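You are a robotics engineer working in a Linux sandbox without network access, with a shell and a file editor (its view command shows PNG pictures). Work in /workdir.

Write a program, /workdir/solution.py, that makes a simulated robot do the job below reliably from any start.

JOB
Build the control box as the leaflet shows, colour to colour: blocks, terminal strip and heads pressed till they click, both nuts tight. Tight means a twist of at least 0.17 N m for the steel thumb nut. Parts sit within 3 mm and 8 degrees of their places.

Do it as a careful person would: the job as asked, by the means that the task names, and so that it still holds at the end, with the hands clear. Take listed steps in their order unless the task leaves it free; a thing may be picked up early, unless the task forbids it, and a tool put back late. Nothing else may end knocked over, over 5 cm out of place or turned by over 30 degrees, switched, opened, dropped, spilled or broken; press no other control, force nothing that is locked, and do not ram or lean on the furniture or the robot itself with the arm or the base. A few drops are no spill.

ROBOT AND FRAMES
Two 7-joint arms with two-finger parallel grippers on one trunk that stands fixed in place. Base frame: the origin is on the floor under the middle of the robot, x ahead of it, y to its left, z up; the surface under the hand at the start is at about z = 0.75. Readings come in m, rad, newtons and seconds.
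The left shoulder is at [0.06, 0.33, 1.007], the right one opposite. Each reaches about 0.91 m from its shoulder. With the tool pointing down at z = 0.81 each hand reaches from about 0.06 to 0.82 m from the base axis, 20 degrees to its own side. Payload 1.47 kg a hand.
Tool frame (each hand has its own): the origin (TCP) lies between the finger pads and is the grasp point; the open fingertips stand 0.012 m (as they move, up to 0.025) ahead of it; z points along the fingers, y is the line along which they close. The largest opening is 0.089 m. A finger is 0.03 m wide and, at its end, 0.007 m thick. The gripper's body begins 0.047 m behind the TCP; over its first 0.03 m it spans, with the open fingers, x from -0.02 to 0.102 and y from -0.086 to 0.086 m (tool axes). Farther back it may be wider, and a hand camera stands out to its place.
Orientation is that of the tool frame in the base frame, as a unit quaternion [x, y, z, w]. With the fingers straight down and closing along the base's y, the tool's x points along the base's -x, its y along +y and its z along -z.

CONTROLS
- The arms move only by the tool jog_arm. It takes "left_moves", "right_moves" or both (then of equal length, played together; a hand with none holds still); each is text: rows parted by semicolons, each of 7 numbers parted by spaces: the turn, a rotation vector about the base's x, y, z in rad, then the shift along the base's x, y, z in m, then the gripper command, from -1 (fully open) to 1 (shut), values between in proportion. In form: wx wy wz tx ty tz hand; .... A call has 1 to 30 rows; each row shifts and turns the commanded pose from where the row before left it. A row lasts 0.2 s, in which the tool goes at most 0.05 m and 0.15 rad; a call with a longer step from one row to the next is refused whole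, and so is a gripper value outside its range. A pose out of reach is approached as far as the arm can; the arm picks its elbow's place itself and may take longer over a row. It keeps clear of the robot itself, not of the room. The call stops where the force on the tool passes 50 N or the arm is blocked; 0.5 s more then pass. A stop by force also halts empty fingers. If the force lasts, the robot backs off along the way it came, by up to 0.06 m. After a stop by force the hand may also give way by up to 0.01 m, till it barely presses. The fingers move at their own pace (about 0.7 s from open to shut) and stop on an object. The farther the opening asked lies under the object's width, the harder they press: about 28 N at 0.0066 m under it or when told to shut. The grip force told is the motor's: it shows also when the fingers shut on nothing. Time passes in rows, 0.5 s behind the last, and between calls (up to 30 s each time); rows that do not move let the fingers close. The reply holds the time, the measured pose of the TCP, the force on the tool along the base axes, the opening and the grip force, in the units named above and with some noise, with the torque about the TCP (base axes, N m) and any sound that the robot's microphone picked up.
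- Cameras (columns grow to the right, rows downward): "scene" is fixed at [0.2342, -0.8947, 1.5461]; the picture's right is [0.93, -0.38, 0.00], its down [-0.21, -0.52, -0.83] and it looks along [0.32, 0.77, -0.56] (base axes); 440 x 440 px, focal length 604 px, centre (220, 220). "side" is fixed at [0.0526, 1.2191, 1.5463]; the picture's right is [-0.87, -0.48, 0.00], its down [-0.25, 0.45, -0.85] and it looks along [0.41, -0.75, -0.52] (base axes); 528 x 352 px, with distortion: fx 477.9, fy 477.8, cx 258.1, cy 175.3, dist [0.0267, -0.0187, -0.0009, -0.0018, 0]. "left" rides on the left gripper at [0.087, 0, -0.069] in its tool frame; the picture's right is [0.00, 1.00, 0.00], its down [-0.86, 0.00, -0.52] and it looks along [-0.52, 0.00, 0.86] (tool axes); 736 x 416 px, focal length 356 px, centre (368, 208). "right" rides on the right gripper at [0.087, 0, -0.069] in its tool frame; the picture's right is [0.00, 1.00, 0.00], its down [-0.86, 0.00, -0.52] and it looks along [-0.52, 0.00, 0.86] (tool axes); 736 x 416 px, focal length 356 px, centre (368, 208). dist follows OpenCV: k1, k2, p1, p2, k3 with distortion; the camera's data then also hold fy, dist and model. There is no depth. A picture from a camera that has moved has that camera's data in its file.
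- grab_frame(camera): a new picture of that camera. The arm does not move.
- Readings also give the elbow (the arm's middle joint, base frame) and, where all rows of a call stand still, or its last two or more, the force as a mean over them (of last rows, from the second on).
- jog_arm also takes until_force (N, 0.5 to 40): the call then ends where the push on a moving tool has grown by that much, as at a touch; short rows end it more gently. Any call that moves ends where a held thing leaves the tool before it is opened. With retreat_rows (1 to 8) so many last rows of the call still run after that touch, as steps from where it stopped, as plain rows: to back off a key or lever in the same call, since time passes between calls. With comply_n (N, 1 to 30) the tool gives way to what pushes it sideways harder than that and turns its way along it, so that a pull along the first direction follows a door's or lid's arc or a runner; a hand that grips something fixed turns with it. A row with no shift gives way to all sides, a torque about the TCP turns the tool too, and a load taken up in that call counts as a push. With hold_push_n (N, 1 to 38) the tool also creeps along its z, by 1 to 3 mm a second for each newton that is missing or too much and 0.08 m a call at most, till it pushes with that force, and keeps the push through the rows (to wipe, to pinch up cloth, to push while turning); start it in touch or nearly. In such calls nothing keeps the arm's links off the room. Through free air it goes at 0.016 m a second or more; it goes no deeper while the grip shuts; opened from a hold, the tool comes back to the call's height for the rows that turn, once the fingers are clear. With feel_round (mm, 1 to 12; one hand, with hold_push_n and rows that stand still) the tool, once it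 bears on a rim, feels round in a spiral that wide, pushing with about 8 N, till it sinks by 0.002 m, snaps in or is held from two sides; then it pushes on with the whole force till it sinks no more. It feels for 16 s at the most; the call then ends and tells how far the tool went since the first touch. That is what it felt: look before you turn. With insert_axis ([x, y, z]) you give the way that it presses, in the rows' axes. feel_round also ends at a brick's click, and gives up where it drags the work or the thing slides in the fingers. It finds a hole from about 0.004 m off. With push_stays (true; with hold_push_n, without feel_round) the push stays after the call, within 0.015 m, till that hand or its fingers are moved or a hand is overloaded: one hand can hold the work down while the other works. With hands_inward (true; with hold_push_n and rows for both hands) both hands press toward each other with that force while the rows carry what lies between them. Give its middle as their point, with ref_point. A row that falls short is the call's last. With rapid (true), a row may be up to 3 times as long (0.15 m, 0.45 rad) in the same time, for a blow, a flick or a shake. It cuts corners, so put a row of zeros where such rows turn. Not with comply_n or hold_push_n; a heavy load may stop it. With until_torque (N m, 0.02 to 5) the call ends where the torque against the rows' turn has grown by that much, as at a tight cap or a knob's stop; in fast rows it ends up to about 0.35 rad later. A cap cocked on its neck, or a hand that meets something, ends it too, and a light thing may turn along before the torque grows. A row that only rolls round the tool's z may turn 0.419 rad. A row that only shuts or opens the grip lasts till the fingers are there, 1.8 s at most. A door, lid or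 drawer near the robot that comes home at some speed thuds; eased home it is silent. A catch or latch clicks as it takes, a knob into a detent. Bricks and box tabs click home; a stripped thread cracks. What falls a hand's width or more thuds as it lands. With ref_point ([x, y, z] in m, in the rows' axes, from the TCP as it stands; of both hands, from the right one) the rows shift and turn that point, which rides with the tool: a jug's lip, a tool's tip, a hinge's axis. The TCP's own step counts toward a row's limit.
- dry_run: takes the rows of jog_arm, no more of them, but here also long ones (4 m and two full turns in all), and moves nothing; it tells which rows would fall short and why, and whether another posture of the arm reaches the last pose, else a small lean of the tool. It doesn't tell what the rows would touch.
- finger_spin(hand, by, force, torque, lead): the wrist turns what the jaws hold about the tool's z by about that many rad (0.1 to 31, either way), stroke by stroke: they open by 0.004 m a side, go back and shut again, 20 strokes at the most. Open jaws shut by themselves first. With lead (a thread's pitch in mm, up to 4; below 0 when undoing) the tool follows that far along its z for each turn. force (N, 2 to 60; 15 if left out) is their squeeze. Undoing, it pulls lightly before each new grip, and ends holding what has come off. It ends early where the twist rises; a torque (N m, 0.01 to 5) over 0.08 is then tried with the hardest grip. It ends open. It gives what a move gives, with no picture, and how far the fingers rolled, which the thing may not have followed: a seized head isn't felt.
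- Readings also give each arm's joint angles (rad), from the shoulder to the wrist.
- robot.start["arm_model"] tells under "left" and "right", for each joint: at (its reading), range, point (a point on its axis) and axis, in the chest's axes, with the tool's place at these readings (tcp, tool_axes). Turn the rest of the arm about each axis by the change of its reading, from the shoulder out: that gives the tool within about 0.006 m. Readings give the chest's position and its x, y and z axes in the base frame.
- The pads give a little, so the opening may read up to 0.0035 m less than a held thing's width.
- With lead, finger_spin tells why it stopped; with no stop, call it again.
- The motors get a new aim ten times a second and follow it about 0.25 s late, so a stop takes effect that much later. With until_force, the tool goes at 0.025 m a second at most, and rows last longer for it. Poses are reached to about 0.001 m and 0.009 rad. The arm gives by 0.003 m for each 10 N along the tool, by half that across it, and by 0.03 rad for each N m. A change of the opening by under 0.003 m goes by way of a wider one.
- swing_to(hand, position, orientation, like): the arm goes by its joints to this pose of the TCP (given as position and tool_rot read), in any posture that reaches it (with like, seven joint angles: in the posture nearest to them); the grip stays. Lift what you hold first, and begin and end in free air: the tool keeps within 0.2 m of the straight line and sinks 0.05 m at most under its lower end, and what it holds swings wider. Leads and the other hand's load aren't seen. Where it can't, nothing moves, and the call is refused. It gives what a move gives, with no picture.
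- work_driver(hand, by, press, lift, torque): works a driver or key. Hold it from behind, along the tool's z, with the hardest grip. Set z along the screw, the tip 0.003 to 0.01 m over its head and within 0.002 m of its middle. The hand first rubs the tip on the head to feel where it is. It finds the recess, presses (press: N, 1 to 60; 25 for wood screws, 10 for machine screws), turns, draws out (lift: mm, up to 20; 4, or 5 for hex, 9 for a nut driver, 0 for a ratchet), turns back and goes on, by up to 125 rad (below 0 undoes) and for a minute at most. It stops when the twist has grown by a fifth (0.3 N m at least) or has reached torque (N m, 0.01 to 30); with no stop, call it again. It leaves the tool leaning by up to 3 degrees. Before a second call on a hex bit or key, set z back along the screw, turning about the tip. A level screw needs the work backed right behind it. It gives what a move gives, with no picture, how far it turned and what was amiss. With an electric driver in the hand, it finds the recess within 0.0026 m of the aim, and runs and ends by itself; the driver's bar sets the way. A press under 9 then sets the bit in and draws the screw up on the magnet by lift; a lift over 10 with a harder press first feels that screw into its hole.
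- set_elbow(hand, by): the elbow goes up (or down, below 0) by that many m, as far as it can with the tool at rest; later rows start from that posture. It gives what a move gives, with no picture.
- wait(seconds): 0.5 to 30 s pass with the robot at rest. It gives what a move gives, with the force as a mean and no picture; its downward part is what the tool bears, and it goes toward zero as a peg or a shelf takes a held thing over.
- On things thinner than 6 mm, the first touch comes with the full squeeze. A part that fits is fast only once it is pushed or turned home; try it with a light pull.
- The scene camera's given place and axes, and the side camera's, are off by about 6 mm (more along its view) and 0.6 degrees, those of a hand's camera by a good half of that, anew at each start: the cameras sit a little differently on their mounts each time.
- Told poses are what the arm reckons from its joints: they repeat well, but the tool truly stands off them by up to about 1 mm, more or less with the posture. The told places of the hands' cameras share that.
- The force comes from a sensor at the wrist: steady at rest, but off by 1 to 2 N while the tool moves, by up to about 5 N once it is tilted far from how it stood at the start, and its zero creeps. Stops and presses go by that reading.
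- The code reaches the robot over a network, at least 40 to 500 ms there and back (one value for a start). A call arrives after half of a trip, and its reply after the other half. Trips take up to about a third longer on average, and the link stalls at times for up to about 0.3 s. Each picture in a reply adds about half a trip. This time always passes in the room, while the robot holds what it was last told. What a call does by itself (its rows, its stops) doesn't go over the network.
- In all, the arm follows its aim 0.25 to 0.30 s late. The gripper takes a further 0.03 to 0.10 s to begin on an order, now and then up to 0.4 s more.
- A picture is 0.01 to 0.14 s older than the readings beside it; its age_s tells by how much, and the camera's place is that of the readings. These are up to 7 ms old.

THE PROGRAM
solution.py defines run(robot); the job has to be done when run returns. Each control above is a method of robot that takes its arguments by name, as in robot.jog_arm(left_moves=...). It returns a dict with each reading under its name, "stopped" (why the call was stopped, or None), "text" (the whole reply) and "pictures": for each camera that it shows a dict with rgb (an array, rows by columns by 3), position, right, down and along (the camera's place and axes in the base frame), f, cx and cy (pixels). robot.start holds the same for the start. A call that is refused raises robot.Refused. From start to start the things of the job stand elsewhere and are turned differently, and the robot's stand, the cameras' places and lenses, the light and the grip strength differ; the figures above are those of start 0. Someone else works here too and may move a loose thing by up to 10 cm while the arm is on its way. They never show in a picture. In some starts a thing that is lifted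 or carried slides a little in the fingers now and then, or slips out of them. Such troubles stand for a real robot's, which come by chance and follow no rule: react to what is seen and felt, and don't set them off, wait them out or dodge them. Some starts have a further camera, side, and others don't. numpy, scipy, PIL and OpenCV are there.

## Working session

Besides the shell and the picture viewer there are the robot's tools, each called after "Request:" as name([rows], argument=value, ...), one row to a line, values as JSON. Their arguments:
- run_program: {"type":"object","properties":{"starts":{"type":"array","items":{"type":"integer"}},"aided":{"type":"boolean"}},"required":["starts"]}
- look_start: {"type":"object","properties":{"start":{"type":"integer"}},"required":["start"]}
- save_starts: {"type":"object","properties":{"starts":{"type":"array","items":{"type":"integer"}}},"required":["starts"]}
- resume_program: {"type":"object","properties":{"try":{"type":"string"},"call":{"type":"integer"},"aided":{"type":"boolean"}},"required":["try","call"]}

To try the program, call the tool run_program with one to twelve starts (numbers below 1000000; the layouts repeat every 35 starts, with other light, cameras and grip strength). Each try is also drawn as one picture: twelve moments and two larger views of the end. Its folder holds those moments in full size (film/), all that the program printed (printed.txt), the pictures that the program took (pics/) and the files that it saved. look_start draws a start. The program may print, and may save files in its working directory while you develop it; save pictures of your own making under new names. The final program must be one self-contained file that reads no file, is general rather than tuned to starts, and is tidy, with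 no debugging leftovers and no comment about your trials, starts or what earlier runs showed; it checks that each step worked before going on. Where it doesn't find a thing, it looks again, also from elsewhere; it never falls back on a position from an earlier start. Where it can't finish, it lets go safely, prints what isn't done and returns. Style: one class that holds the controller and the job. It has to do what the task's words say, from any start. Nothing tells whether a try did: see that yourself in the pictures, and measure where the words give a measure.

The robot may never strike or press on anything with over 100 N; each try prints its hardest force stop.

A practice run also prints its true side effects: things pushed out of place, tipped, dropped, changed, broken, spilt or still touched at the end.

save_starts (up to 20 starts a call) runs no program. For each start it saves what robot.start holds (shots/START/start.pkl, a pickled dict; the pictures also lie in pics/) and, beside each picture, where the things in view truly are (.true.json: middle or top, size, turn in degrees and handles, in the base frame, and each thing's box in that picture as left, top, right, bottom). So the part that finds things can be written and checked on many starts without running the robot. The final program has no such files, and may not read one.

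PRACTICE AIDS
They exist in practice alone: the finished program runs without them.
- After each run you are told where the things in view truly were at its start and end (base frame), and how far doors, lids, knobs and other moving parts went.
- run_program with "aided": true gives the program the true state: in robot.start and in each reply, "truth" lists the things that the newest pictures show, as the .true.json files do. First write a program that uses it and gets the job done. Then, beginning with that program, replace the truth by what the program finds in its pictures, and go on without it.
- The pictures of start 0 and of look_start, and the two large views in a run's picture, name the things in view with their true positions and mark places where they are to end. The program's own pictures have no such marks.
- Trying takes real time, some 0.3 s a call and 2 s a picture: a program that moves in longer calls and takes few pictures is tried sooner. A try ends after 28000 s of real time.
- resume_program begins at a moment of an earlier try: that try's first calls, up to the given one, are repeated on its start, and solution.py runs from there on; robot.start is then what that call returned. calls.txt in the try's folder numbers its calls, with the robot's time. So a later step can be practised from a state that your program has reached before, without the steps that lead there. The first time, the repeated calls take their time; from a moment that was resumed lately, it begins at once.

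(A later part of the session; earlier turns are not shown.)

```bash
cd /workdir && cat mk.sh && wc -l src/*.py
```

```text
#!/bin/bash
# mk.sh [final | DROP probability] : build solution.py (with the dev logging wrapper unless 'final')
cd /workdir; cat src/*.py > solution.py; [ "$1" = final ] || sed "s/^DROP = 0.0/DROP = ${1:-0.0}/" dev/wrap.py >> solution.py; python -m py_compile solution.py; wc -l solution.py
  155 src/a_geom.py
  119 src/b_parts.py
  156 src/c_vision.py
  307 src/d_find.py
  201 src/e_room.py
  826 src/f_job.py
 1764 total
```

```bash
cd /workdir && cat src/a_geom.py src/b_parts.py src/c_vision.py
```

```text
"""Builds the push-button control box of the leaflet with two arms and their hand cameras.

Every part is a small mesh. Parts are found by colour, and their poses are measured by
fitting the meshes' edges to the hand cameras' pictures: on the table, in the fingers and
on the box. Poses are 4 x 4 matrices in metres; the meshes are written down in millimetres.
"""
from itertools import product
from types import SimpleNamespace as Record

import cv2
import numpy as np
from scipy import ndimage
from scipy.spatial import ConvexHull
from scipy.spatial.transform import Rotation

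MM = 0.001
TABLE = 0.75
MAT_TOP = TABLE + 3 * MM
HANDS = ("left", "right")
UP = np.array([0.0, 0.0, 1.0])


# ---------------------------------------------------------------- poses

def wrap(angle):
    return (angle + np.pi) % (2 * np.pi) - np.pi


def unit(v):
    return v / np.maximum(np.linalg.norm(v, axis=-1, keepdims=True), 1e-12)


def shift(x=0.0, y=0.0, z=0.0):
    pose = np.eye(4)
    pose[:3, 3] = x, y, z
    return pose


def turn(x=0.0, y=0.0, z=0.0):
    pose = np.eye(4)
    pose[:3, :3] = cv2.Rodrigues(np.array([x, y, z], float))[0]
    return pose


def inverse(pose):
    back = np.eye(4)
    back[:3, :3] = pose[:3, :3].T
    back[:3, 3] = -pose[:3, 3] @ pose[:3, :3]
    return back


def carry(pose, points):
    return np.asarray(points) @ pose[:3, :3].T + pose[:3, 3]


def heading(pose):
    """Direction of the pose's x axis on the table, taken from its level y axis."""
    return np.arctan2(-pose[0, 1], pose[1, 1])


def tilt(pose):
    return np.arccos(np.clip(pose[2, 2], -1, 1))


def quarters_of(pose):
    """By how many quarter turns a part is tipped: 0 upright, 1 on its side, 2 upside down."""
    return round(tilt(pose) / (np.pi / 2))


def level(pose, height):
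    return shift(pose[0, 3], pose[1, 3], height) @ turn(z=heading(pose))


def raised(pose, by):
    return shift(z=by) @ pose


def step_between(a, b):
    """Turn and shift, along the axes that both poses are given in, that lead from a to b."""
    return np.r_[Rotation.from_matrix(b[:3, :3] @ a[:3, :3].T).as_rotvec(), b[:3, 3] - a[:3, 3]]


def apart(a, b):
    """Distance of two poses along the table."""
    return np.hypot(a[0, 3] - b[0, 3], a[1, 3] - b[1, 3])


def stepped(pose, step):
    moved = turn(*step[:3]) @ pose
    moved[:3, 3] = pose[:3, 3] + step[3:]
    return moved


# ---------------------------------------------------------------- meshes

MAT, BLACK, GREY, RED, GREEN, BLUE, ORANGE, YELLOW, STEEL, ANY = range(10)


def loft(rings, colour, place=np.eye(4)):
    """A closed surface through rings of corners (mm), with sample points along its edges."""
    rings = carry(place, np.array(rings, float)) * MM
    ahead = np.roll(rings, -1, axis=1)
    quads = np.stack([rings[:-1], ahead[:-1], ahead[1:], rings[1:]], axis=2)
    normals = unit(np.cross(quads[:, :, 2] - quads[:, :, 0], quads[:, :, 3] - quads[:, :, 1]))
    start = np.concatenate([rings[:-1], rings[:-1]]).reshape(-1, 3)
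    run = np.concatenate([ahead[:-1], rings[1:]]).reshape(-1, 3) - start
    one = np.concatenate([normals, normals]).reshape(-1, 3)
    other = np.concatenate([np.roll(normals, 1, 0), np.roll(normals, 1, 1)]).reshape(-1, 3)
    length = np.linalg.norm(run, axis=1)
    count = np.ceil(length / np.clip(length / 60, 1.6 * MM, None) - 0.4).clip(1).astype(int)
    count[(length < 0.1 * MM) | ((one * other).sum(1) > 0.9999)] = 0
    edge = np.repeat(np.arange(len(count)), count)
    along = np.concatenate([(np.arange(n) + 0.5) / max(n, 1) for n in count])
    return Record(quads=quads.reshape(-1, 4, 3), normals=normals.reshape(-1, 3),
                  colours=np.full(normals.size // 3, colour),
                  points=start[edge] + run[edge] * along[:, None], tangents=unit(run[edge]),
                  sides=np.stack([one[edge], other[edge]], axis=1))


def turned(profile, colour, place=np.eye(4), corners=32):
    """A body of revolution from its (radius, height) profile."""
    angles = np.arange(corners) * 2 * np.pi / corners
    circle = np.c_[np.cos(angles), np.sin(angles), np.zeros(corners)]
    return loft([circle * r + UP * z for r, z in profile], colour, place)


def boxed(profile, colour, place=np.eye(4)):
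    """A body with oblong sections from its (length, width, height) profile."""
    square = np.array([[1, 1, 0], [-1, 1, 0], [-1, -1, 0], [1, -1, 0]]) / 2
    return loft([square * [x, y, 0] + UP * z for x, y, z in profile], colour, place)


def brick(x, y, low, high, colour, place=np.eye(4)):
    return boxed([(0, 0, low), (x, y, low), (x, y, high), (0, 0, high)], colour, place)


def fence(x, y, wall, low, high, colour, place=np.eye(4)):
    inner = x - 2 * wall, y - 2 * wall
    return boxed([(*inner, low), (x, y, low), (x, y, high), (*inner, high), (*inner, low)],
                 colour, place)


def tube(inner, outer, low, high, colour, place=np.eye(4), corners=32):
    return turned([(inner, low), (outer, low), (outer, high), (inner, high), (inner, low)],
                  colour, place, corners)


def joined(*meshes):
    return Record(**{key: np.concatenate([getattr(m, key) for m in meshes]) for key in vars(meshes[0])})


def seamless(mesh, low, high):
    """The mesh without its edges between two corners (mm), where its pieces meet flush."""
    keep = ~((mesh.points / MM > low) & (mesh.points / MM < high)).all(1)
    return Record(**{**vars(mesh), **{key: getattr(mesh, key)[keep] for key in ("points", "tangents", "sides")}})


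# ---------------------------------------------------------------- the kit

PITCH, STUD = 52, 97
STATIONS = {RED: -PITCH, GREEN: 0, BLUE: PITCH}
ROUND = 24


def kind_of(name, colour, mesh, grip, ways, entry=0, grip_x=0, grip_top=None, short=0, clicks=False, two_ended=False):
    """A kind of part. It looks the same when turned in so many ways and, if two-ended, upside down.

    grip, grip_top and grip_x bound where the pads go. Coming down, the part first meets the
    box at entry over its seat, and it is let go at short over it. These lengths are in mm.
    """
    corners = mesh.quads.reshape(-1, 3)
    hull = corners[ConvexHull(corners).vertices]
    cloud = mesh.points[np.unique((mesh.points / (3 * MM)).round(), axis=0, return_index=True)[1]]
    return Record(name=name, colour=colour, mesh=mesh, hull=hull, cloud=cloud, high=hull.max(0), ways=ways,
                  grip=grip * MM, grip_x=grip_x * MM, grip_top=grip_top * MM if grip_top else hull[:, 2].max(),
                  entry=entry * MM, short=short * MM, clicks=clicks, two_ended=two_ended)


def bottom_of(kind, pose):
    return carry(pose, kind.hull)[:, 2].min()


def dome(radius, low, high):
    return [(radius * np.cos(a), low + (high - low) * np.sin(a)) for a in np.linspace(0, np.pi / 2, 6)]


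def terminals(x, y, z, colour, pitch, heights):
    """A chamfered block with three screw heads or buttons on top."""
    body = boxed([(0, 0, 0), (x - 2, y - 2, 0), (x, y, 1), (x, y, z - 1), (x - 2, y - 2, z), (0, 0, z)], colour)
    return joined(body, *[tube(0, 2.85, z, z + height, GREY, shift(y=pitch * (index - 1)), 12)
                          for index, height in enumerate(heights)])


BASE = kind_of("base", BLACK, joined(
    fence(240, 58, 3.2, 0, 24, BLACK), brick(235, 53, 0, 8, BLACK), brick(5, 17, 7, 25, ANY, shift(118.4)),
    *[fence(26.4, 34.4, 2.5, 8, 16, colour, shift(x)) for colour, x in STATIONS.items()],
    fence(20.4, 38.4, 2.5, 8, 16, ORANGE, shift(PITCH / 2)),
    *[turned([(0, 8), (3, 8), (3, 62), (2.2, 63), (0, 63)], STEEL, shift(x), 16) for x in (-STUD, STUD)],
    *[tube(0, 6, 8, 16, BLACK, shift(x), 16) for x in (-STUD, STUD)]),
    grip=7, grip_top=24, ways=1)
COVER = kind_of("cover", YELLOW, joined(
    brick(240, 58, 0, 30, YELLOW), *[tube(8.5, 12, 30, 50, colour, shift(x)) for colour, x in STATIONS.items()]),
    grip=12, grip_top=30, ways=1, entry=12)
BLOCKS = {colour: kind_of(f"{name} block", colour, terminals(20, 28.2, 34.1, colour, 9.2, (0.8, 1.8, 0.8)),
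                          grip=19, grip_top=33, ways=2, entry=8, clicks=True)
          for name, colour in (("red", RED), ("green", GREEN), ("blue", BLUE))}
STRIP = kind_of("terminal strip", ORANGE, terminals(14, 32.2, 32, ORANGE, 10.2, (0.8, 0.8, 0.8)),
                grip=19, grip_top=31, ways=2, entry=8, clicks=True)
GLAND = kind_of("cable gland", GREY, seamless(joined(
    brick(3.1, 22.2, 0, 15.5, GREY, shift(-15)), brick(10.1, 22.2, 0, 15.5, GREY, shift(-3.7)),
    brick(4.7, 14, 1.3, 15.5, GREY, shift(-11.1)),
    turned([(0, 1.4), (7.8, 1.4), (7.8, 13), (4.6, 16.2), (0, 16.2)], GREY, shift(z=7.7) @ turn(y=np.pi / 2), 24)),
    (-14, -6.9, 15), (-8, 6.9, 16)), grip=3, grip_x=7.5, ways=1, entry=17)
NUT = kind_of("thumb nut", GREY,
              turned([(3.2, 0), (6.1, 0), (6.1, 4.3), (11.9, 4.3), (11.9, 15.4), (3.2, 15.4), (3.2, 0)], STEEL),
              grip=4.5, ways=ROUND, entry=9, short=6)
COLLAR = kind_of("collar", BLACK, turned([(13.5, 0), (19.6, 0), (20.1, 0.5), (20.1, 9.5), (13.5, 9.5), (12.8, 8.8),
                                          (12.8, 0.9), (13.5, 0)], BLACK), grip=2.5, ways=ROUND, entry=20, two_ended=True)
PLUNGER = kind_of("plunger", GREY, turned([(0, 0), (6, 0), (7, 1), (7, 39), (6, 40), (0, 40)], GREY, corners=24),
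                  grip=27, ways=ROUND, entry=30, short=6, two_ended=True)
LAMP = kind_of("pilot lamp", YELLOW, joined(
    turned([(0, 0), (6, 0), (6.9, 1), (6.9, 25.5), (0, 25.5)], STEEL, corners=24),
    turned([(0, 25.5), (6.9, 25.5)] + dome(6.9, 34, 41), YELLOW, corners=24)),
    grip=26, grip_top=36, ways=ROUND, entry=30, short=7)
HEADS = {colour: kind_of(name, colour, turned([(0, 9), (12.5, 9), (12.5, 0), (15.7, 0)] + profile, colour),
                         grip=grip, grip_top=top, ways=ROUND, entry=9, clicks=True)
         for name, colour, grip, top, profile in (
             ("mushroom head", RED, 15, 31, [(15.7, 21.6), (19.9, 21.6), (19.8, 30.7), (16.5, 33.2), (0, 34)]),
             ("start head", GREEN, 8, 24, [(15.7, 24), (14.5, 25), (0, 25.3)]),
             ("lamp lens", BLUE, 6, 20, dome(15.7, 19, 33.7)))}

# The leaflet's steps: what goes where, in the frame of the base.
STEPS = [(kind, shift(x * MM, 0, z * MM)) for kind, x, z in (
    [(BLOCKS[colour], x, 8) for colour, x in STATIONS.items()]
    + [(GLAND, 129.5, 7.5), (STRIP, PITCH / 2, 8), (COVER, 0, 24), (NUT, -STUD, 54), (NUT, STUD, 54)]
    + [(COLLAR, x, 54) for x in STATIONS.values()]
    + [(PLUNGER, STATIONS[RED], 44), (PLUNGER, STATIONS[GREEN], 44), (LAMP, STATIONS[BLUE], 44)]
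    + [(HEADS[colour], x, 65) for colour, x in STATIONS.items()])]


# ---------------------------------------------------------------- the hand

OPEN = 0.089
CAMERA = shift(0.0868, 0, -0.0694) @ turn(y=-0.5436) @ turn(z=np.pi / 2)


def tip_of(gap):
    """How far the fingertips stand ahead of the TCP; they swing on links of 55 mm."""
    return np.sqrt(0.055 ** 2 - (gap / 2 - 0.009) ** 2) - 0.030


def finger_mesh(gap):
    outline = [(14.9, -38), (14.9, -2.7), (13.9, -0.4), (11.6, 0.6)]
    outline += [(-x, z) for x, z in outline[::-1]]
    pad = [[(x * k, y, (z + 20) * k - 20) for x, z in outline] for k, y in ((0, 2.15), (1, 2.15), (1, -0.1), (0, -0.1))]
    pieces = []
    for side in (0, np.pi):
        at = turn(z=side) @ shift(0, 0.5034 * gap / MM, tip_of(gap) / MM - 2)
        pieces += [loft(pad, BLACK, at), brick(30.5, 4.9, -40, 0, BLACK, at @ shift(y=4.6)),
                   brick(14.6, 9, -45, -9.3, BLACK, at @ shift(y=9.5)),
                   boxed([(0, 0, -62), (36, 60, -62), (34, 30, -36), (0, 0, -36)], ANY, at @ shift(y=17))]
    return joined(*pieces)


def hand_boxes(gap):
    """Boxes round one half of the hand (y > 0), each as its lowest and highest corner."""
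    half, tip = gap / 2 / MM, tip_of(gap) / MM
    return MM * np.array([[(-15, half, tip - 40), (15, half + 7, tip)],
                          [(-8, half, tip - 40), (8, half + 14, tip - 10)],
                          [(-17, half, -47), (17, half + 28, tip - 36)],
                          [(-20, -20, -80), (20, half + 45, tip - 50)],
                          [(-22, -50, -80), (104, 50, -47)],
                          [(-46, -55, -125), (118, 55, -60)],
                          [(-50, -50, -290), (50, 50, -80)]])


# ---------------------------------------------------------------- pictures

MAT_RGB = np.array([117.0, 150.0, 128.0])

# How well a pixel of each class (column) speaks for a face of each colour (row).
LOOKS_LIKE = np.eye(10)
LOOKS_LIKE[ANY] = 1
LOOKS_LIKE[STEEL, [MAT, BLACK, GREY]] = 0.4, 0.4, 1
LOOKS_LIKE[GREY, [MAT, BLACK]] = 0.3
LOOKS_LIKE[BLACK, [MAT, GREY]] = 0.1, 0.6
LOOKS_LIKE[ORANGE, [RED, YELLOW]] = LOOKS_LIKE[[RED, YELLOW], ORANGE] = 0.3
LOOKS_LIKE[GREEN, MAT] = LOOKS_LIKE[BLUE, GREY] = LOOKS_LIKE[[RED, GREEN, BLUE], BLACK] = 0.2


def pixels_of(view, points):
    """Pixels of points given in the camera's frame."""
    return points[..., :2] / np.maximum(points[..., 2:], 1e-4) * view.focal + view.centre


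def rays_of(view, pixels):
    return np.c_[(pixels - view.centre) / view.focal, np.ones(len(pixels))]


def in_picture(view, pixels, margin=0):
    size = np.array(view.image.shape[1::-1])
    return ((pixels >= margin) & (pixels <= size - 1 - margin)).all(-1)


def facing(view, bodies):
    """The faces of (mesh, pose) bodies that the camera may see, in the camera's frame."""
    back = inverse(view.pose)
    quads = np.concatenate([carry(back @ pose, mesh.quads) for mesh, pose in bodies])
    normals = np.concatenate([mesh.normals @ (back @ pose)[:3, :3].T for mesh, pose in bodies])
    colours = np.concatenate([mesh.colours for mesh, _ in bodies])
    owners = np.concatenate([np.full(len(mesh.colours), i) for i, (mesh, _) in enumerate(bodies)])
    offsets = (normals * quads[:, 0]).sum(1)
    keep = (offsets < 0) & (quads[:, :, 2].min(1) > 0.005)
    return Record(corners=pixels_of(view, quads[keep]), normals=normals[keep], offsets=offsets[keep],
                  colours=colours[keep], owners=owners[keep])


def cast(view, faces, pixels):
    """Depth, colour, body number and index of the nearest face at each pixel."""
    depth, nearest = np.full(len(pixels), np.inf), np.full(len(pixels), -1)
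    low, high = faces.corners.min(1), faces.corners.max(1)
    near = np.flatnonzero(((high >= pixels.min(0, initial=np.inf)) & (low <= pixels.max(0, initial=0))).all(1))
    u, v = pixels[:, :1], pixels[:, 1:]
    ray, face = np.nonzero((u >= low[near, 0]) & (u <= high[near, 0]) & (v >= low[near, 1]) & (v <= high[near, 1]))
    face = near[face]
    a = faces.corners[face] - pixels[ray, None]
    b = np.roll(a, -1, axis=1)
    inside = (a[..., 0] * b[..., 1] - a[..., 1] * b[..., 0] <= 1e-9).all(1)
    ray, face = ray[inside], face[inside]
    hit = faces.offsets[face] / np.minimum((faces.normals[face] * rays_of(view, pixels[ray])).sum(1), -1e-9)
    order = np.argsort(-hit)
    order = order[carry(view.pose, rays_of(view, pixels[ray[order]]) * hit[order, None])[:, 2] > MAT_TOP - 1e-5]
    depth[ray[order]], nearest[ray[order]] = hit[order], face[order]
    return depth, np.r_[faces.colours, ANY][nearest], np.r_[faces.owners, -1][nearest], nearest


def make_view(picture, position, gap, mount):
    """A hand camera's picture, balanced on the bench mat's colour, with a colour class for each pixel."""
    tool = shift(*position)
    axes = np.c_[picture["right"], picture["down"], picture["along"]]
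    tool[:3, :3] = Rotation.from_matrix(axes @ CAMERA[:3, :3].T).as_matrix()
    raw = np.asarray(picture["rgb"], np.float32)
    coarse = cv2.GaussianBlur(raw, (0, 0), 2.0)[::4, ::4].reshape(-1, 3) + 1
    red, blue = np.log(coarse[:, [0, 2]] / coarse[:, 1:2]).T
    mat = (red < -0.13) & (red > -0.5) & (blue < 0.0) & (blue > -0.4) & (coarse[:, 1] > 50)
    gain = MAT_RGB / np.median(coarse[mat], axis=0) if mat.sum() > 100 else np.ones(3)
    image = raw * gain.astype(np.float32)
    return Record(tool=tool, pose=tool @ mount, fingers=(finger_mesh(gap), tool), focal=picture["f"], credit=0,
                  centre=np.array([picture["cx"], picture["cy"]]) - 0.5,
                  image=cv2.GaussianBlur(image, (0, 0), 0.6), classes=classify(cv2.GaussianBlur(image, (0, 0), 0.8)))


def lenient(view):
    """The view with some credit for edges of any colour, as shade and gloss change a part's own."""
    return Record(**{**vars(view), "credit": 0.3})


def classify(image):
    hue, saturation, value = np.moveaxis(cv2.cvtColor(image, cv2.COLOR_RGB2HSV), 2, 0)
    vivid = saturation * value / (value + 12)
    greenish = (image[..., 1] - 0.6 * image[..., 0] - 0.4 * image[..., 2]) / (value + 5)
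    classes = np.where(greenish > 0.105, MAT, GREY).astype(np.uint8)
    classes[value < np.where(classes == MAT, 58, 80)] = BLACK
    for colour, low, high, least in ((RED, -40, 15.5, 0.33), (ORANGE, 15.5, 33, 0.4), (YELLOW, 33, 70, 0.4),
                                     (GREEN, 75, 165, 0.36), (BLUE, 195, 250, 0.3)):
        classes[((hue - low) % 360 < high - low) & (vivid > least)] = colour
    return classes


def visible_edges(view, bodies, most=500):
    """The first body's edge points that the camera sees, with the colours expected on both sides."""
    mesh, pose = bodies[0]
    local = inverse(view.pose) @ pose
    above_mat = carry(inverse(pose), np.maximum(carry(pose, mesh.points), [-np.inf, -np.inf, MAT_TOP]))
    points = carry(local, above_mat)
    sides = mesh.sides @ local[:3, :3].T
    front = (sides * points[:, None]).sum(2) < 0
    outline = front[:, 0] != front[:, 1]
    crease = front.all(1) & ((sides[:, 0] * sides[:, 1]).sum(1) < 0.3)
    pixels = pixels_of(view, points)
    index = np.flatnonzero((outline | crease) & in_picture(view, pixels, 4) & (points[:, 2] > 0.02))
    index = index[::len(index) // (2 * most) + 1]
    pixels, points = pixels[index], points[index]
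    along = unit(pixels_of(view, points + mesh.tangents[index] @ local[:3, :3].T * 1e-4) - pixels)
    across = along[:, ::-1] * [1, -1]
    outward = pixels_of(view, points + sides[index].sum(1) * 1e-4) - pixels
    across[(across * outward).sum(1) < 0] *= -1
    probes = np.concatenate([pixels + across * d for d in (-0.001, -1.5, 0.4, 2.5)])
    depth, colour, owner, _ = (a.reshape(4, -1) for a in cast(view, facing(view, bodies), probes))
    keep = (depth[0] > points[:, 2] - 0.7 * MM) & (owner[1] == 0)
    keep &= (owner[3] == 0) | (depth[3] > points[:, 2] - 3 * MM)
    keep &= (colour[1] != ANY) & (colour[2] == colour[3]) & (colour[0] == colour[1])
    return Record(points=above_mat[index[keep]], pixels=pixels[keep], across=across[keep],
                  inner=colour[1, keep], outer=colour[3, keep])


def match_edges(view, bodies, reach):
    """Looks across each visible edge, up to reach pixels each way, for the edge in the picture."""
    edges = visible_edges(view, bodies)
    count = len(edges.points)
    if not count:
        return Record(**vars(edges), found=edges.pixels, weight=np.zeros(0), border=np.zeros(0, bool))
    steps = np.arange(-reach - 3, reach + 3.1, 0.5)
    lines = (edges.pixels[:, None] + edges.across[:, None] * steps[:, None]).astype(np.float32)
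    along = (edges.across[:, None, ::-1] * [1, -1]).astype(np.float32)
    profile = sum(cv2.remap(view.image, lines + along * d, None, cv2.INTER_CUBIC, borderMode=cv2.BORDER_REPLICATE)
                  for d in (-1, 0, 1)) / 3
    classes = cv2.remap(view.classes, lines, None, cv2.INTER_NEAREST, borderMode=cv2.BORDER_REPLICATE)
    slope = np.linalg.norm(np.gradient(profile, 0.5, axis=1), axis=2)
    like = ndimage.uniform_filter1d(LOOKS_LIKE[edges.inner[:, None], classes], 3, axis=1)
    same = ndimage.uniform_filter1d((edges.inner[:, None] == classes) * 1.0, 3, axis=1)
    border = edges.inner != edges.outer
    beyond = np.where(border[:, None], 1 - np.roll(same, -5, axis=1), np.roll(like, -3, axis=1))
    fitting = np.maximum(np.roll(like, 3, axis=1) * beyond, view.credit)
    peak = (slope >= np.roll(slope, 1, axis=1)) & (slope > np.roll(slope, -1, axis=1)) & (abs(steps) <= reach)
    clear = np.clip((slope - 2.0) / 6.0, 0, 1) * fitting * peak
    best = np.argmax(clear * slope ** 0.7 * np.exp(-0.7 * (steps / reach) ** 2), axis=1).clip(1, len(steps) - 2)
    row = np.arange(count)
    before, top, after = (slope[row, best + d] for d in (-1, 0, 1))
    offset = steps[best] + 0.25 * np.clip((after - before) / np.maximum(2 * top - before - after, 1e-6), -1, 1)
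    return Record(**vars(edges), found=edges.pixels + edges.across * offset[:, None],
                  weight=clear[row, best] * np.where(border, 1.0, 0.4), border=border)


def edge_errors(view, pose, edges):
    """Pixel errors of matched edges, the edge points and the errors' gradients, in the camera's frame."""
    points = carry(inverse(view.pose) @ pose, edges.points)
    errors = ((pixels_of(view, points) - edges.found) * edges.across).sum(1)
    gradient = np.c_[edges.across, -(edges.across * points[:, :2]).sum(1) / points[:, 2]]
    return errors, points, gradient * view.focal / points[:, 2:]
```

```bash
cd /workdir && cat src/d_find.py
```

```text
# ---------------------------------------------------------------- measuring and finding

# How far a pose may be from its guess: turns about x, y, z, then shifts along them.
STANDING = np.array([0.002, 0.002, 0.3, 0.02, 0.02, 0.0004])
KNOWN = np.array([0.001, 0.001, 0.003, 0.0004, 0.0004, 0.0003])
SEATED = np.array([0.03, 0.03, 0.03, 0.0005, 0.0005, 0.003])
GRIPPED = np.array([0.01, 0.01, 0.01, 0.001, 0.0004, 0.0001])
SLID = np.array([0.03, 0.1, 0.02, 0.002, 0.0006, 0.002])
FREE = np.array([0.2, 0.2, 0.2, 0.01, 0.01, 0.01])

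RESTS = [np.eye(4), turn(y=np.pi / 2), turn(x=np.pi / 2), turn(y=-np.pi / 2), turn(x=-np.pi / 2), turn(y=np.pi)]


def robust_step(slopes, errors, weight, state, reach):
    """Least-squares step that discounts stray edges, for a state whose prior spread is one."""
    step = np.zeros(len(state))
    for scale in (reach, reach / 2, reach / 4, reach / 5):
        trust = weight / (1 + ((errors + slopes @ step) / scale) ** 2)
        step = -np.linalg.solve(slopes.T @ (slopes * trust[:, None]) + np.eye(len(state)),
                                slopes.T @ (trust * errors) + state)
    return step


def fit_mount(views):
    """Where the camera truly sits on the tool, from pictures of the fingers at several openings."""
    spread, state = np.array([0.005] * 3 + [0.003] * 3), np.zeros(6)
    for reach in (24, 12, 6, 3, 2, 2):
        terms = []
        for view in views:
            view.pose = view.tool @ CAMERA @ stepped(np.eye(4), state * spread)
            edges = match_edges(view, [view.fingers], reach)
            errors, points, gradient = edge_errors(view, view.tool, edges)
            terms.append((-np.c_[np.cross(points, gradient), gradient] * spread, errors, edges.weight))
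        state += robust_step(*map(np.concatenate, zip(*terms)), state, reach)
    return CAMERA @ stepped(np.eye(4), state * spread)


def pose_slopes(view, pose, edges):
    """Pixel errors of matched edges, and how they change with a turn and a shift of the pose."""
    errors, _, gradient = edge_errors(view, pose, edges)
    gradient = gradient @ view.pose[:3, :3].T
    return errors, np.c_[np.cross(edges.points @ pose[:3, :3].T, gradient), gradient]


def fit_views(scenes, kind, guess, spread=STANDING, reaches=(12, 6, 3, 2), axes=np.eye(3)):
    """Moves a part from the guess onto its edges in some views, each with the bodies that may hide it.

    Tells the pose, how many outline points are in sight, the share of them that was found,
    and by how much the edge points found outnumber those missed.
    """
    basis, state, pose = np.kron(np.eye(2), axes) * spread, np.zeros(6), guess
    if kind.ways == ROUND:
        basis[:3] -= np.outer(guess[:3, 2], guess[:3, 2] @ basis[:3])
    for reach in reaches:
        terms = []
        for view, others in scenes:
            edges = match_edges(view, [(kind.mesh, pose), view.fingers] + others, reach)
            terms.append((*pose_slopes(view, pose, edges), edges.weight, edges.border))
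        errors, slopes, weight, border = map(np.concatenate, zip(*terms))
        step = robust_step(slopes @ basis, errors, weight, state, reach)
        state += step
        pose = stepped(guess, basis @ state)
    found = np.minimum(weight * 4, 1) * np.exp(-0.5 * (errors + slopes @ basis @ step) ** 2)
    return Record(kind=kind, pose=pose, seen=border.sum(), support=found[border].sum() / (border.sum() + 5),
                  surplus=(found - np.where(border, 0.5, 0.53)).sum())


def fit_pose(view, kind, guess, others, *settings):
    return fit_views([(view, others)], kind, guess, *settings)


def doubt(view, bodies, point):
    """How uncertain a point on the first body would be if that body were measured in this view."""
    edges = visible_edges(view, bodies)
    slopes = pose_slopes(view, bodies[0][1], Record(**vars(edges), found=edges.pixels))[1]
    slopes = slopes[edges.inner != edges.outer] * STANDING
    lever = np.c_[np.cross(np.eye(3), point - bodies[0][1][:3, 3]).T, np.eye(3)][:2] * STANDING
    return np.sqrt(np.trace(lever @ np.linalg.solve(slopes.T @ slopes + np.eye(6), lever.T)))


def grown(mask, margin):
    return cv2.dilate(mask.astype(np.uint8), np.ones((2 * margin + 1,) * 2)) > 0


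def cleaned(view, mask):
    """A mask without specks, pinholes and the fingers."""
    fingers = np.zeros_like(view.classes)
    for corners in facing(view, [view.fingers]).corners:
        cv2.fillConvexPoly(fingers, corners.round().astype(np.int32), 1)
    mask = (mask & ~grown(fingers, 2)).astype(np.uint8)
    return cv2.morphologyEx(cv2.morphologyEx(mask, cv2.MORPH_OPEN, np.ones((3, 3))), cv2.MORPH_CLOSE, np.ones((3, 3)))


def patches(view, colour):
    """Outlines of the picture's patches of one colour."""
    outlines = cv2.findContours(cleaned(view, view.classes == colour), cv2.RETR_LIST, cv2.CHAIN_APPROX_SIMPLE)[0]
    return [cv2.convexHull(o).astype(np.float32) for o in outlines if cv2.contourArea(o, True) < -30]


def colours_expected(view, bodies):
    """The colour that the nearest of the bodies would show at each pixel."""
    faces, (height, width) = facing(view, bodies), view.classes.shape
    rows = [cast(view, faces, row)[1:3] for row in np.mgrid[0.5:width:2, 0.5:height:2].T]
    colours = np.uint8([np.where(owner < 0, MAT, colour) for colour, owner in rows])
    return cv2.resize(colours, (width, height), interpolation=cv2.INTER_NEAREST)


def odd_patches(view, kind, others):
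    """The patches of about a part's colours and size that the other bodies do not account for, best first."""
    expected = colours_expected(view, [view.fingers] + others)
    dark = grown(expected == BLACK, 3) & (view.image.max(2) < 115)
    known, shown = dark & (view.classes == GREY), np.zeros_like(dark)
    for colour in (YELLOW, GREY) if kind is LAMP else (kind.colour,):
        shown |= view.classes == colour
        known |= (view.classes == colour) & grown(LOOKS_LIKE[expected, colour] == 1, 3)
    regions = ndimage.label(cleaned(view, shown))[0] * cleaned(view, shown & ~known)
    found = []
    for region in np.flatnonzero(np.bincount(regions.ravel()) > 40)[1:]:
        outline = cv2.convexHull(np.argwhere(regions == region)[:, ::-1].astype(np.float32))
        middle = middle_of(outline)[None]
        behind = cast(view, facing(view, others), middle)[0][0]
        depth = min(behind - 0.015, carry(inverse(view.pose), on_level(view, middle[0], TABLE + 0.02))[2])
        size = 4.5 * cv2.contourArea(outline) * (depth / view.focal) ** 2 / ConvexHull(kind.hull).area
        found.append(Record(outline=outline, spot=carry(view.pose, rays_of(view, middle)[0] * depth),
                            cost=abs(np.log(size)) + 0.4 * (not in_picture(view, outline, 1).all())))
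    return sorted((patch for patch in found if patch.cost < 1.5), key=cost_of)


def middle_of(outline):
    moments = cv2.moments(outline)
    return np.array([moments["m10"], moments["m01"]]) / max(moments["m00"], 1e-6)


def on_level(view, pixel, height):
    ray = view.pose[:3, :3] @ rays_of(view, pixel[None])[0]
    return view.pose[:3, 3] + ray * (height - view.pose[2, 3]) / min(ray[2], -0.1)


def guesses(view, kind, patch, height):
    """The upright poses at a height in which a part would best cover a patch."""
    corners = kind.mesh.quads[np.isin(kind.mesh.colours, (kind.colour, STEEL) if kind is NUT else kind.colour)]
    corners = np.unique(corners.reshape(-1, 3), axis=0)
    middle = (corners.min(0) + corners.max(0)) / 2 + UP * height
    spot = on_level(view, middle_of(patch), middle[2])
    scored = []
    for yaw in [0] if kind.ways == ROUND else np.arange(0, 360 // kind.ways, 5 if kind.high[0] > 0.1 else 15):
        pose = shift(*spot[:2], height) @ turn(z=np.radians(yaw)) @ shift(*-middle[:2])
        outline = cv2.convexHull(pixels_of(view, carry(inverse(view.pose) @ pose, corners)).astype(np.float32))
        areas = cv2.contourArea(outline), cv2.contourArea(patch)
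        if not 0.15 < areas[1] / max(areas[0], 1) < 3:
            break
        shared = cv2.intersectConvexConvex(outline, patch)[0]
        miss = spot - on_level(view, middle_of(outline), middle[2])
        scored.append((shared / (sum(areas) - shared), shift(*miss) @ pose))
    overlap = np.array([score for score, _ in scored])
    peaks = np.flatnonzero((overlap >= np.roll(overlap, 1)) & (overlap >= np.roll(overlap, -1)) & (overlap > 0.35))
    return [scored[i][1] for i in peaks if overlap[i] > 0.85 * overlap.max()]


def sightings(view, kind, others=(), height=TABLE):
    """Every place where a part of this kind seems to stand in the picture."""
    found = []
    for patch in patches(view, kind.colour):
        reach = int(np.clip(np.sqrt(cv2.contourArea(patch)) / 5, 6, 20))
        fits = [fit_pose(view, kind, guess, list(others), STANDING, (reach, reach // 2, 3, 2))
                for guess in guesses(view, kind, patch, height)]
        found += [fit for fit in fits if fit.support > 0.4]
    return found


def tumbles(kind):
    """Orientations that come near any in which a fallen part may lie."""
    step, most = (0.1, 0.45) if kind.high[0] > 0.1 else (np.pi / 8, np.pi / 2 if kind.two_ended else np.pi)
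    for tip in np.arange(0, most + 0.01, step):
        for toward in np.linspace(0, 2 * np.pi, int(2 * np.pi * np.sin(tip) / step) + 1, endpoint=False):
            for spin in np.arange(0, 2 * np.pi / kind.ways, step):
                yield turn(z=toward) @ turn(y=tip) @ turn(z=spin)


def likeness(view, bodies, window):
    """How well the first body's colours match the picture, and how well shaded bodies account for a window of it."""
    faces = facing(view, bodies)
    _, colour, owner, face = cast(view, faces, window)
    u, v = window.astype(int).T
    shape, rest = np.c_[np.ones(len(u)), faces.normals[face], window - window.mean(0)], np.sqrt(view.image[v, u])
    groups = 10 * owner + np.where(colour == ANY, GREY, colour)
    for group in np.unique(groups):
        chosen = groups == group
        terms = shape[chosen][:, :1 if chosen.sum() < 30 else None]
        rest[chosen] -= terms @ np.linalg.lstsq(terms, rest[chosen], rcond=None)[0]
    return LOOKS_LIKE[colour, view.classes[v, u]][owner == 0].sum() / ((owner == 0).sum() + 5), -np.log(rest.std() + 1e-3)


def overlap(view, patch, kind, pose):
    outline = cv2.convexHull(pixels_of(view, carry(inverse(view.pose) @ pose, kind.hull)).astype(np.float32))
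    shared = cv2.intersectConvexConvex(outline, patch)[0]
    return shared / (cv2.contourArea(outline) + cv2.contourArea(patch) - shared)


def likeliest(sighted, kind, poses, count):
    """So many of the poses, all turned differently, that best cover the patches sighted."""
    chosen, axes = [], slice(2 if kind.ways == ROUND else 0, 3)
    for pose in sorted(poses, key=lambda pose: -sum(overlap(view, patch, kind, pose) for view, patch in sighted)):
        if len(chosen) < count and all(abs((pose * other)[:3, axes].sum(0)).min() < 0.9 for other in chosen):
            chosen.append(pose)
    return chosen


def crossing(sighted):
    """The point where the rays through the middles of the patches sighted come nearest."""
    rays = [unit(view.pose[:3, :3] @ rays_of(view, middle_of(patch)[None])[0]) for view, patch in sighted]
    across = [np.eye(3) - np.outer(ray, ray) for ray in rays]
    return np.linalg.solve(sum(across), sum(a @ view.pose[:3, 3] for a, (view, _) in zip(across, sighted)))


def window_round(view, kind, point):
    """A grid of pixels that takes in a part with its middle at a point."""
    square = np.mgrid[-1:1:50j, -1:1:50j, 0:1].reshape(3, -1).T * np.linalg.norm(kind.high * (1, 1, 0.5))
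    pixels = pixels_of(view, carry(inverse(view.pose), point) + square).round()
    return pixels.clip(0, np.array(view.image.shape[1::-1]) - 1)


def fit_anyhow(scenes, kind, line, seats=()):
    """The pose of a part that may lie in any way near a line of points, or in a seat there, from several views."""
    def fitted(guess, spread, reaches):
        return fit_views(scenes, kind, guess, spread, reaches)

    def judged(guess, spread):
        fit = fit_views([(lenient(view), others) for view, others in scenes], kind, guess, spread, (4, 3, 2))
        alone = [fit_pose(lenient(view), kind, fit.pose, others, KNOWN, (2,)) for view, others in scenes]
        looks = [(other.support, *likeness(view, [(kind.mesh, other.pose), view.fingers] + others, window))
                 for other, (view, others), window in zip(alone, scenes, windows)]
        support, alike, shading = np.average(looks, 0, [other.seen + 1 for other in alone])
        covers = np.mean([overlap(view, patch, kind, fit.pose) for view, patch in sighted])
        sunk = max(0, TABLE - 3 * MM - bottom_of(kind, fit.pose))
        fit.score = 0.5 * support + fit.support + alike + shading + 0.2 * (spread is not FREE) - 100 * sunk
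        fit.surplus = sum(other.surplus for other in alone)
        fit.support = min(support, alike) * (covers > 0.48 and fit.seen > 80)
        return fit

    def best_of(fits):
        scale = np.mean([fit.seen + 1 for fit in fits])
        return max(fits, key=lambda fit: fit.score + 1.5 * fit.surplus / scale)

    sighted = []
    for view, others in scenes:
        trace = pixels_of(view, carry(inverse(view.pose), line))
        sighted += [(view, patch.outline) for patch in odd_patches(view, kind, others)
                    if any(cv2.pointPolygonTest(patch.outline, pixel.tolist(), True) > -12 for pixel in trace)][:1]
    if len(sighted) < 2:
        return Record(support=0)
    middle, centre = crossing(sighted), shift(z=kind.high[2] / 2)
    scenes = [(view, [(mesh, pose) for mesh, pose in others
                      if abs(carry(pose, mesh.points) - middle).max(1).min() < kind.high[0] + 0.04])
              for view, others in scenes]
    windows = [window_round(view, kind, middle) for view, _ in scenes]
    flips = [centre @ turn(*np.pi * axis) @ inverse(centre) for axis in np.eye(4, 3, -1)[:4 if kind.ways == 1 else 2]]
    fits = [judged(fitted(seat, SEATED, (12, 6, 4)).pose, SEATED) for seat in seats if apart(seat, shift(*middle)) < 0.015]
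    for rest in RESTS[:2 if kind.ways == ROUND else 3]:
        poses = [shift(*middle) @ turn(z=yaw) @ rest @ inverse(centre) for yaw in np.arange(36) * np.pi / 18]
        poses = [raised(pose, TABLE - bottom_of(kind, pose)) for pose in poses]
        fits += [judged(fitted(pose @ flip, STANDING, (12, 6, 4)).pose, STANDING)
                 for pose in likeliest(sighted, kind, poses, 3 if kind.ways == ROUND else 2) for flip in flips]
    poses = [shift(*middle) @ way @ inverse(centre) for way in tumbles(kind)]
    rough = [fitted(pose @ flip, FREE, (16, 10, 6, 4))
             for pose in likeliest(sighted, kind, poses, 8) for flip in flips[:2 if kind.ways == ROUND else 1]]
    rough = sorted(rough, key=lambda fit: -fit.support)[:2] + [best_of(fits)]
    best = best_of(fits + [judged(fitted(fit.pose @ flip, FREE, (8, 5)).pose, FREE) for fit in rough for flip in flips])
    if kind.two_ended and best.pose[2, 2] < 0:
        best.pose = best.pose @ flips[1]
    return best


def spine(kind, pose):
    """Points along a part such that discs round them, of the radius told, cover it on the table."""
    if kind.high[0] > 0.1:
        return carry(pose, np.outer(np.linspace(-0.1, 0.1, 9), (1, 0, 0)))[:, :2], 0.035
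    corners = carry(pose, kind.hull)[:, :2]
    middle = (corners.min(0) + corners.max(0)) / 2
    return middle[None], np.linalg.norm(corners - middle, axis=1).max()


def overlapping(one, other, share=0.75):
    (a, ra), (b, rb) = spine(one.kind, one.pose), spine(other.kind, other.pose)
    return np.linalg.norm(a[:, None] - b, axis=2).min() < share * (ra + rb)


def find_kit(views):
    """The parts of the kit that the pictures show, each where most of them agree."""
    wanted = [BASE] + [kind for kind, _ in STEPS]
    candidates = []
    for kind in {kind.name: kind for kind in wanted}.values():
        seen = [sightings(view, kind) for view in views]
        for fit in sum(seen, []):
            agreeing = [max([other.support for other in fits if apart(fit.pose, other.pose) < 0.005
                             and (kind.ways == ROUND or np.cos(kind.ways * (heading(fit.pose) - heading(other.pose))) > 0.9)],
                            default=0) for fits in seen]
            score = sum(max(support - 0.5, 0) for support in sorted(agreeing)[-3:]) + 0.1 * fit.support
            candidates.append(Record(kind=kind, pose=fit.pose, seat=None, lost=False, score=score))
    things = []
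    for thing in sorted(candidates, key=lambda thing: -thing.score):
        needed = sum(kind is thing.kind for kind in wanted) - sum(other.kind is thing.kind for other in things)
        if needed and thing.score > 0.36 and not any(overlapping(thing, other) for other in things):
            things.append(thing)
    return things
```

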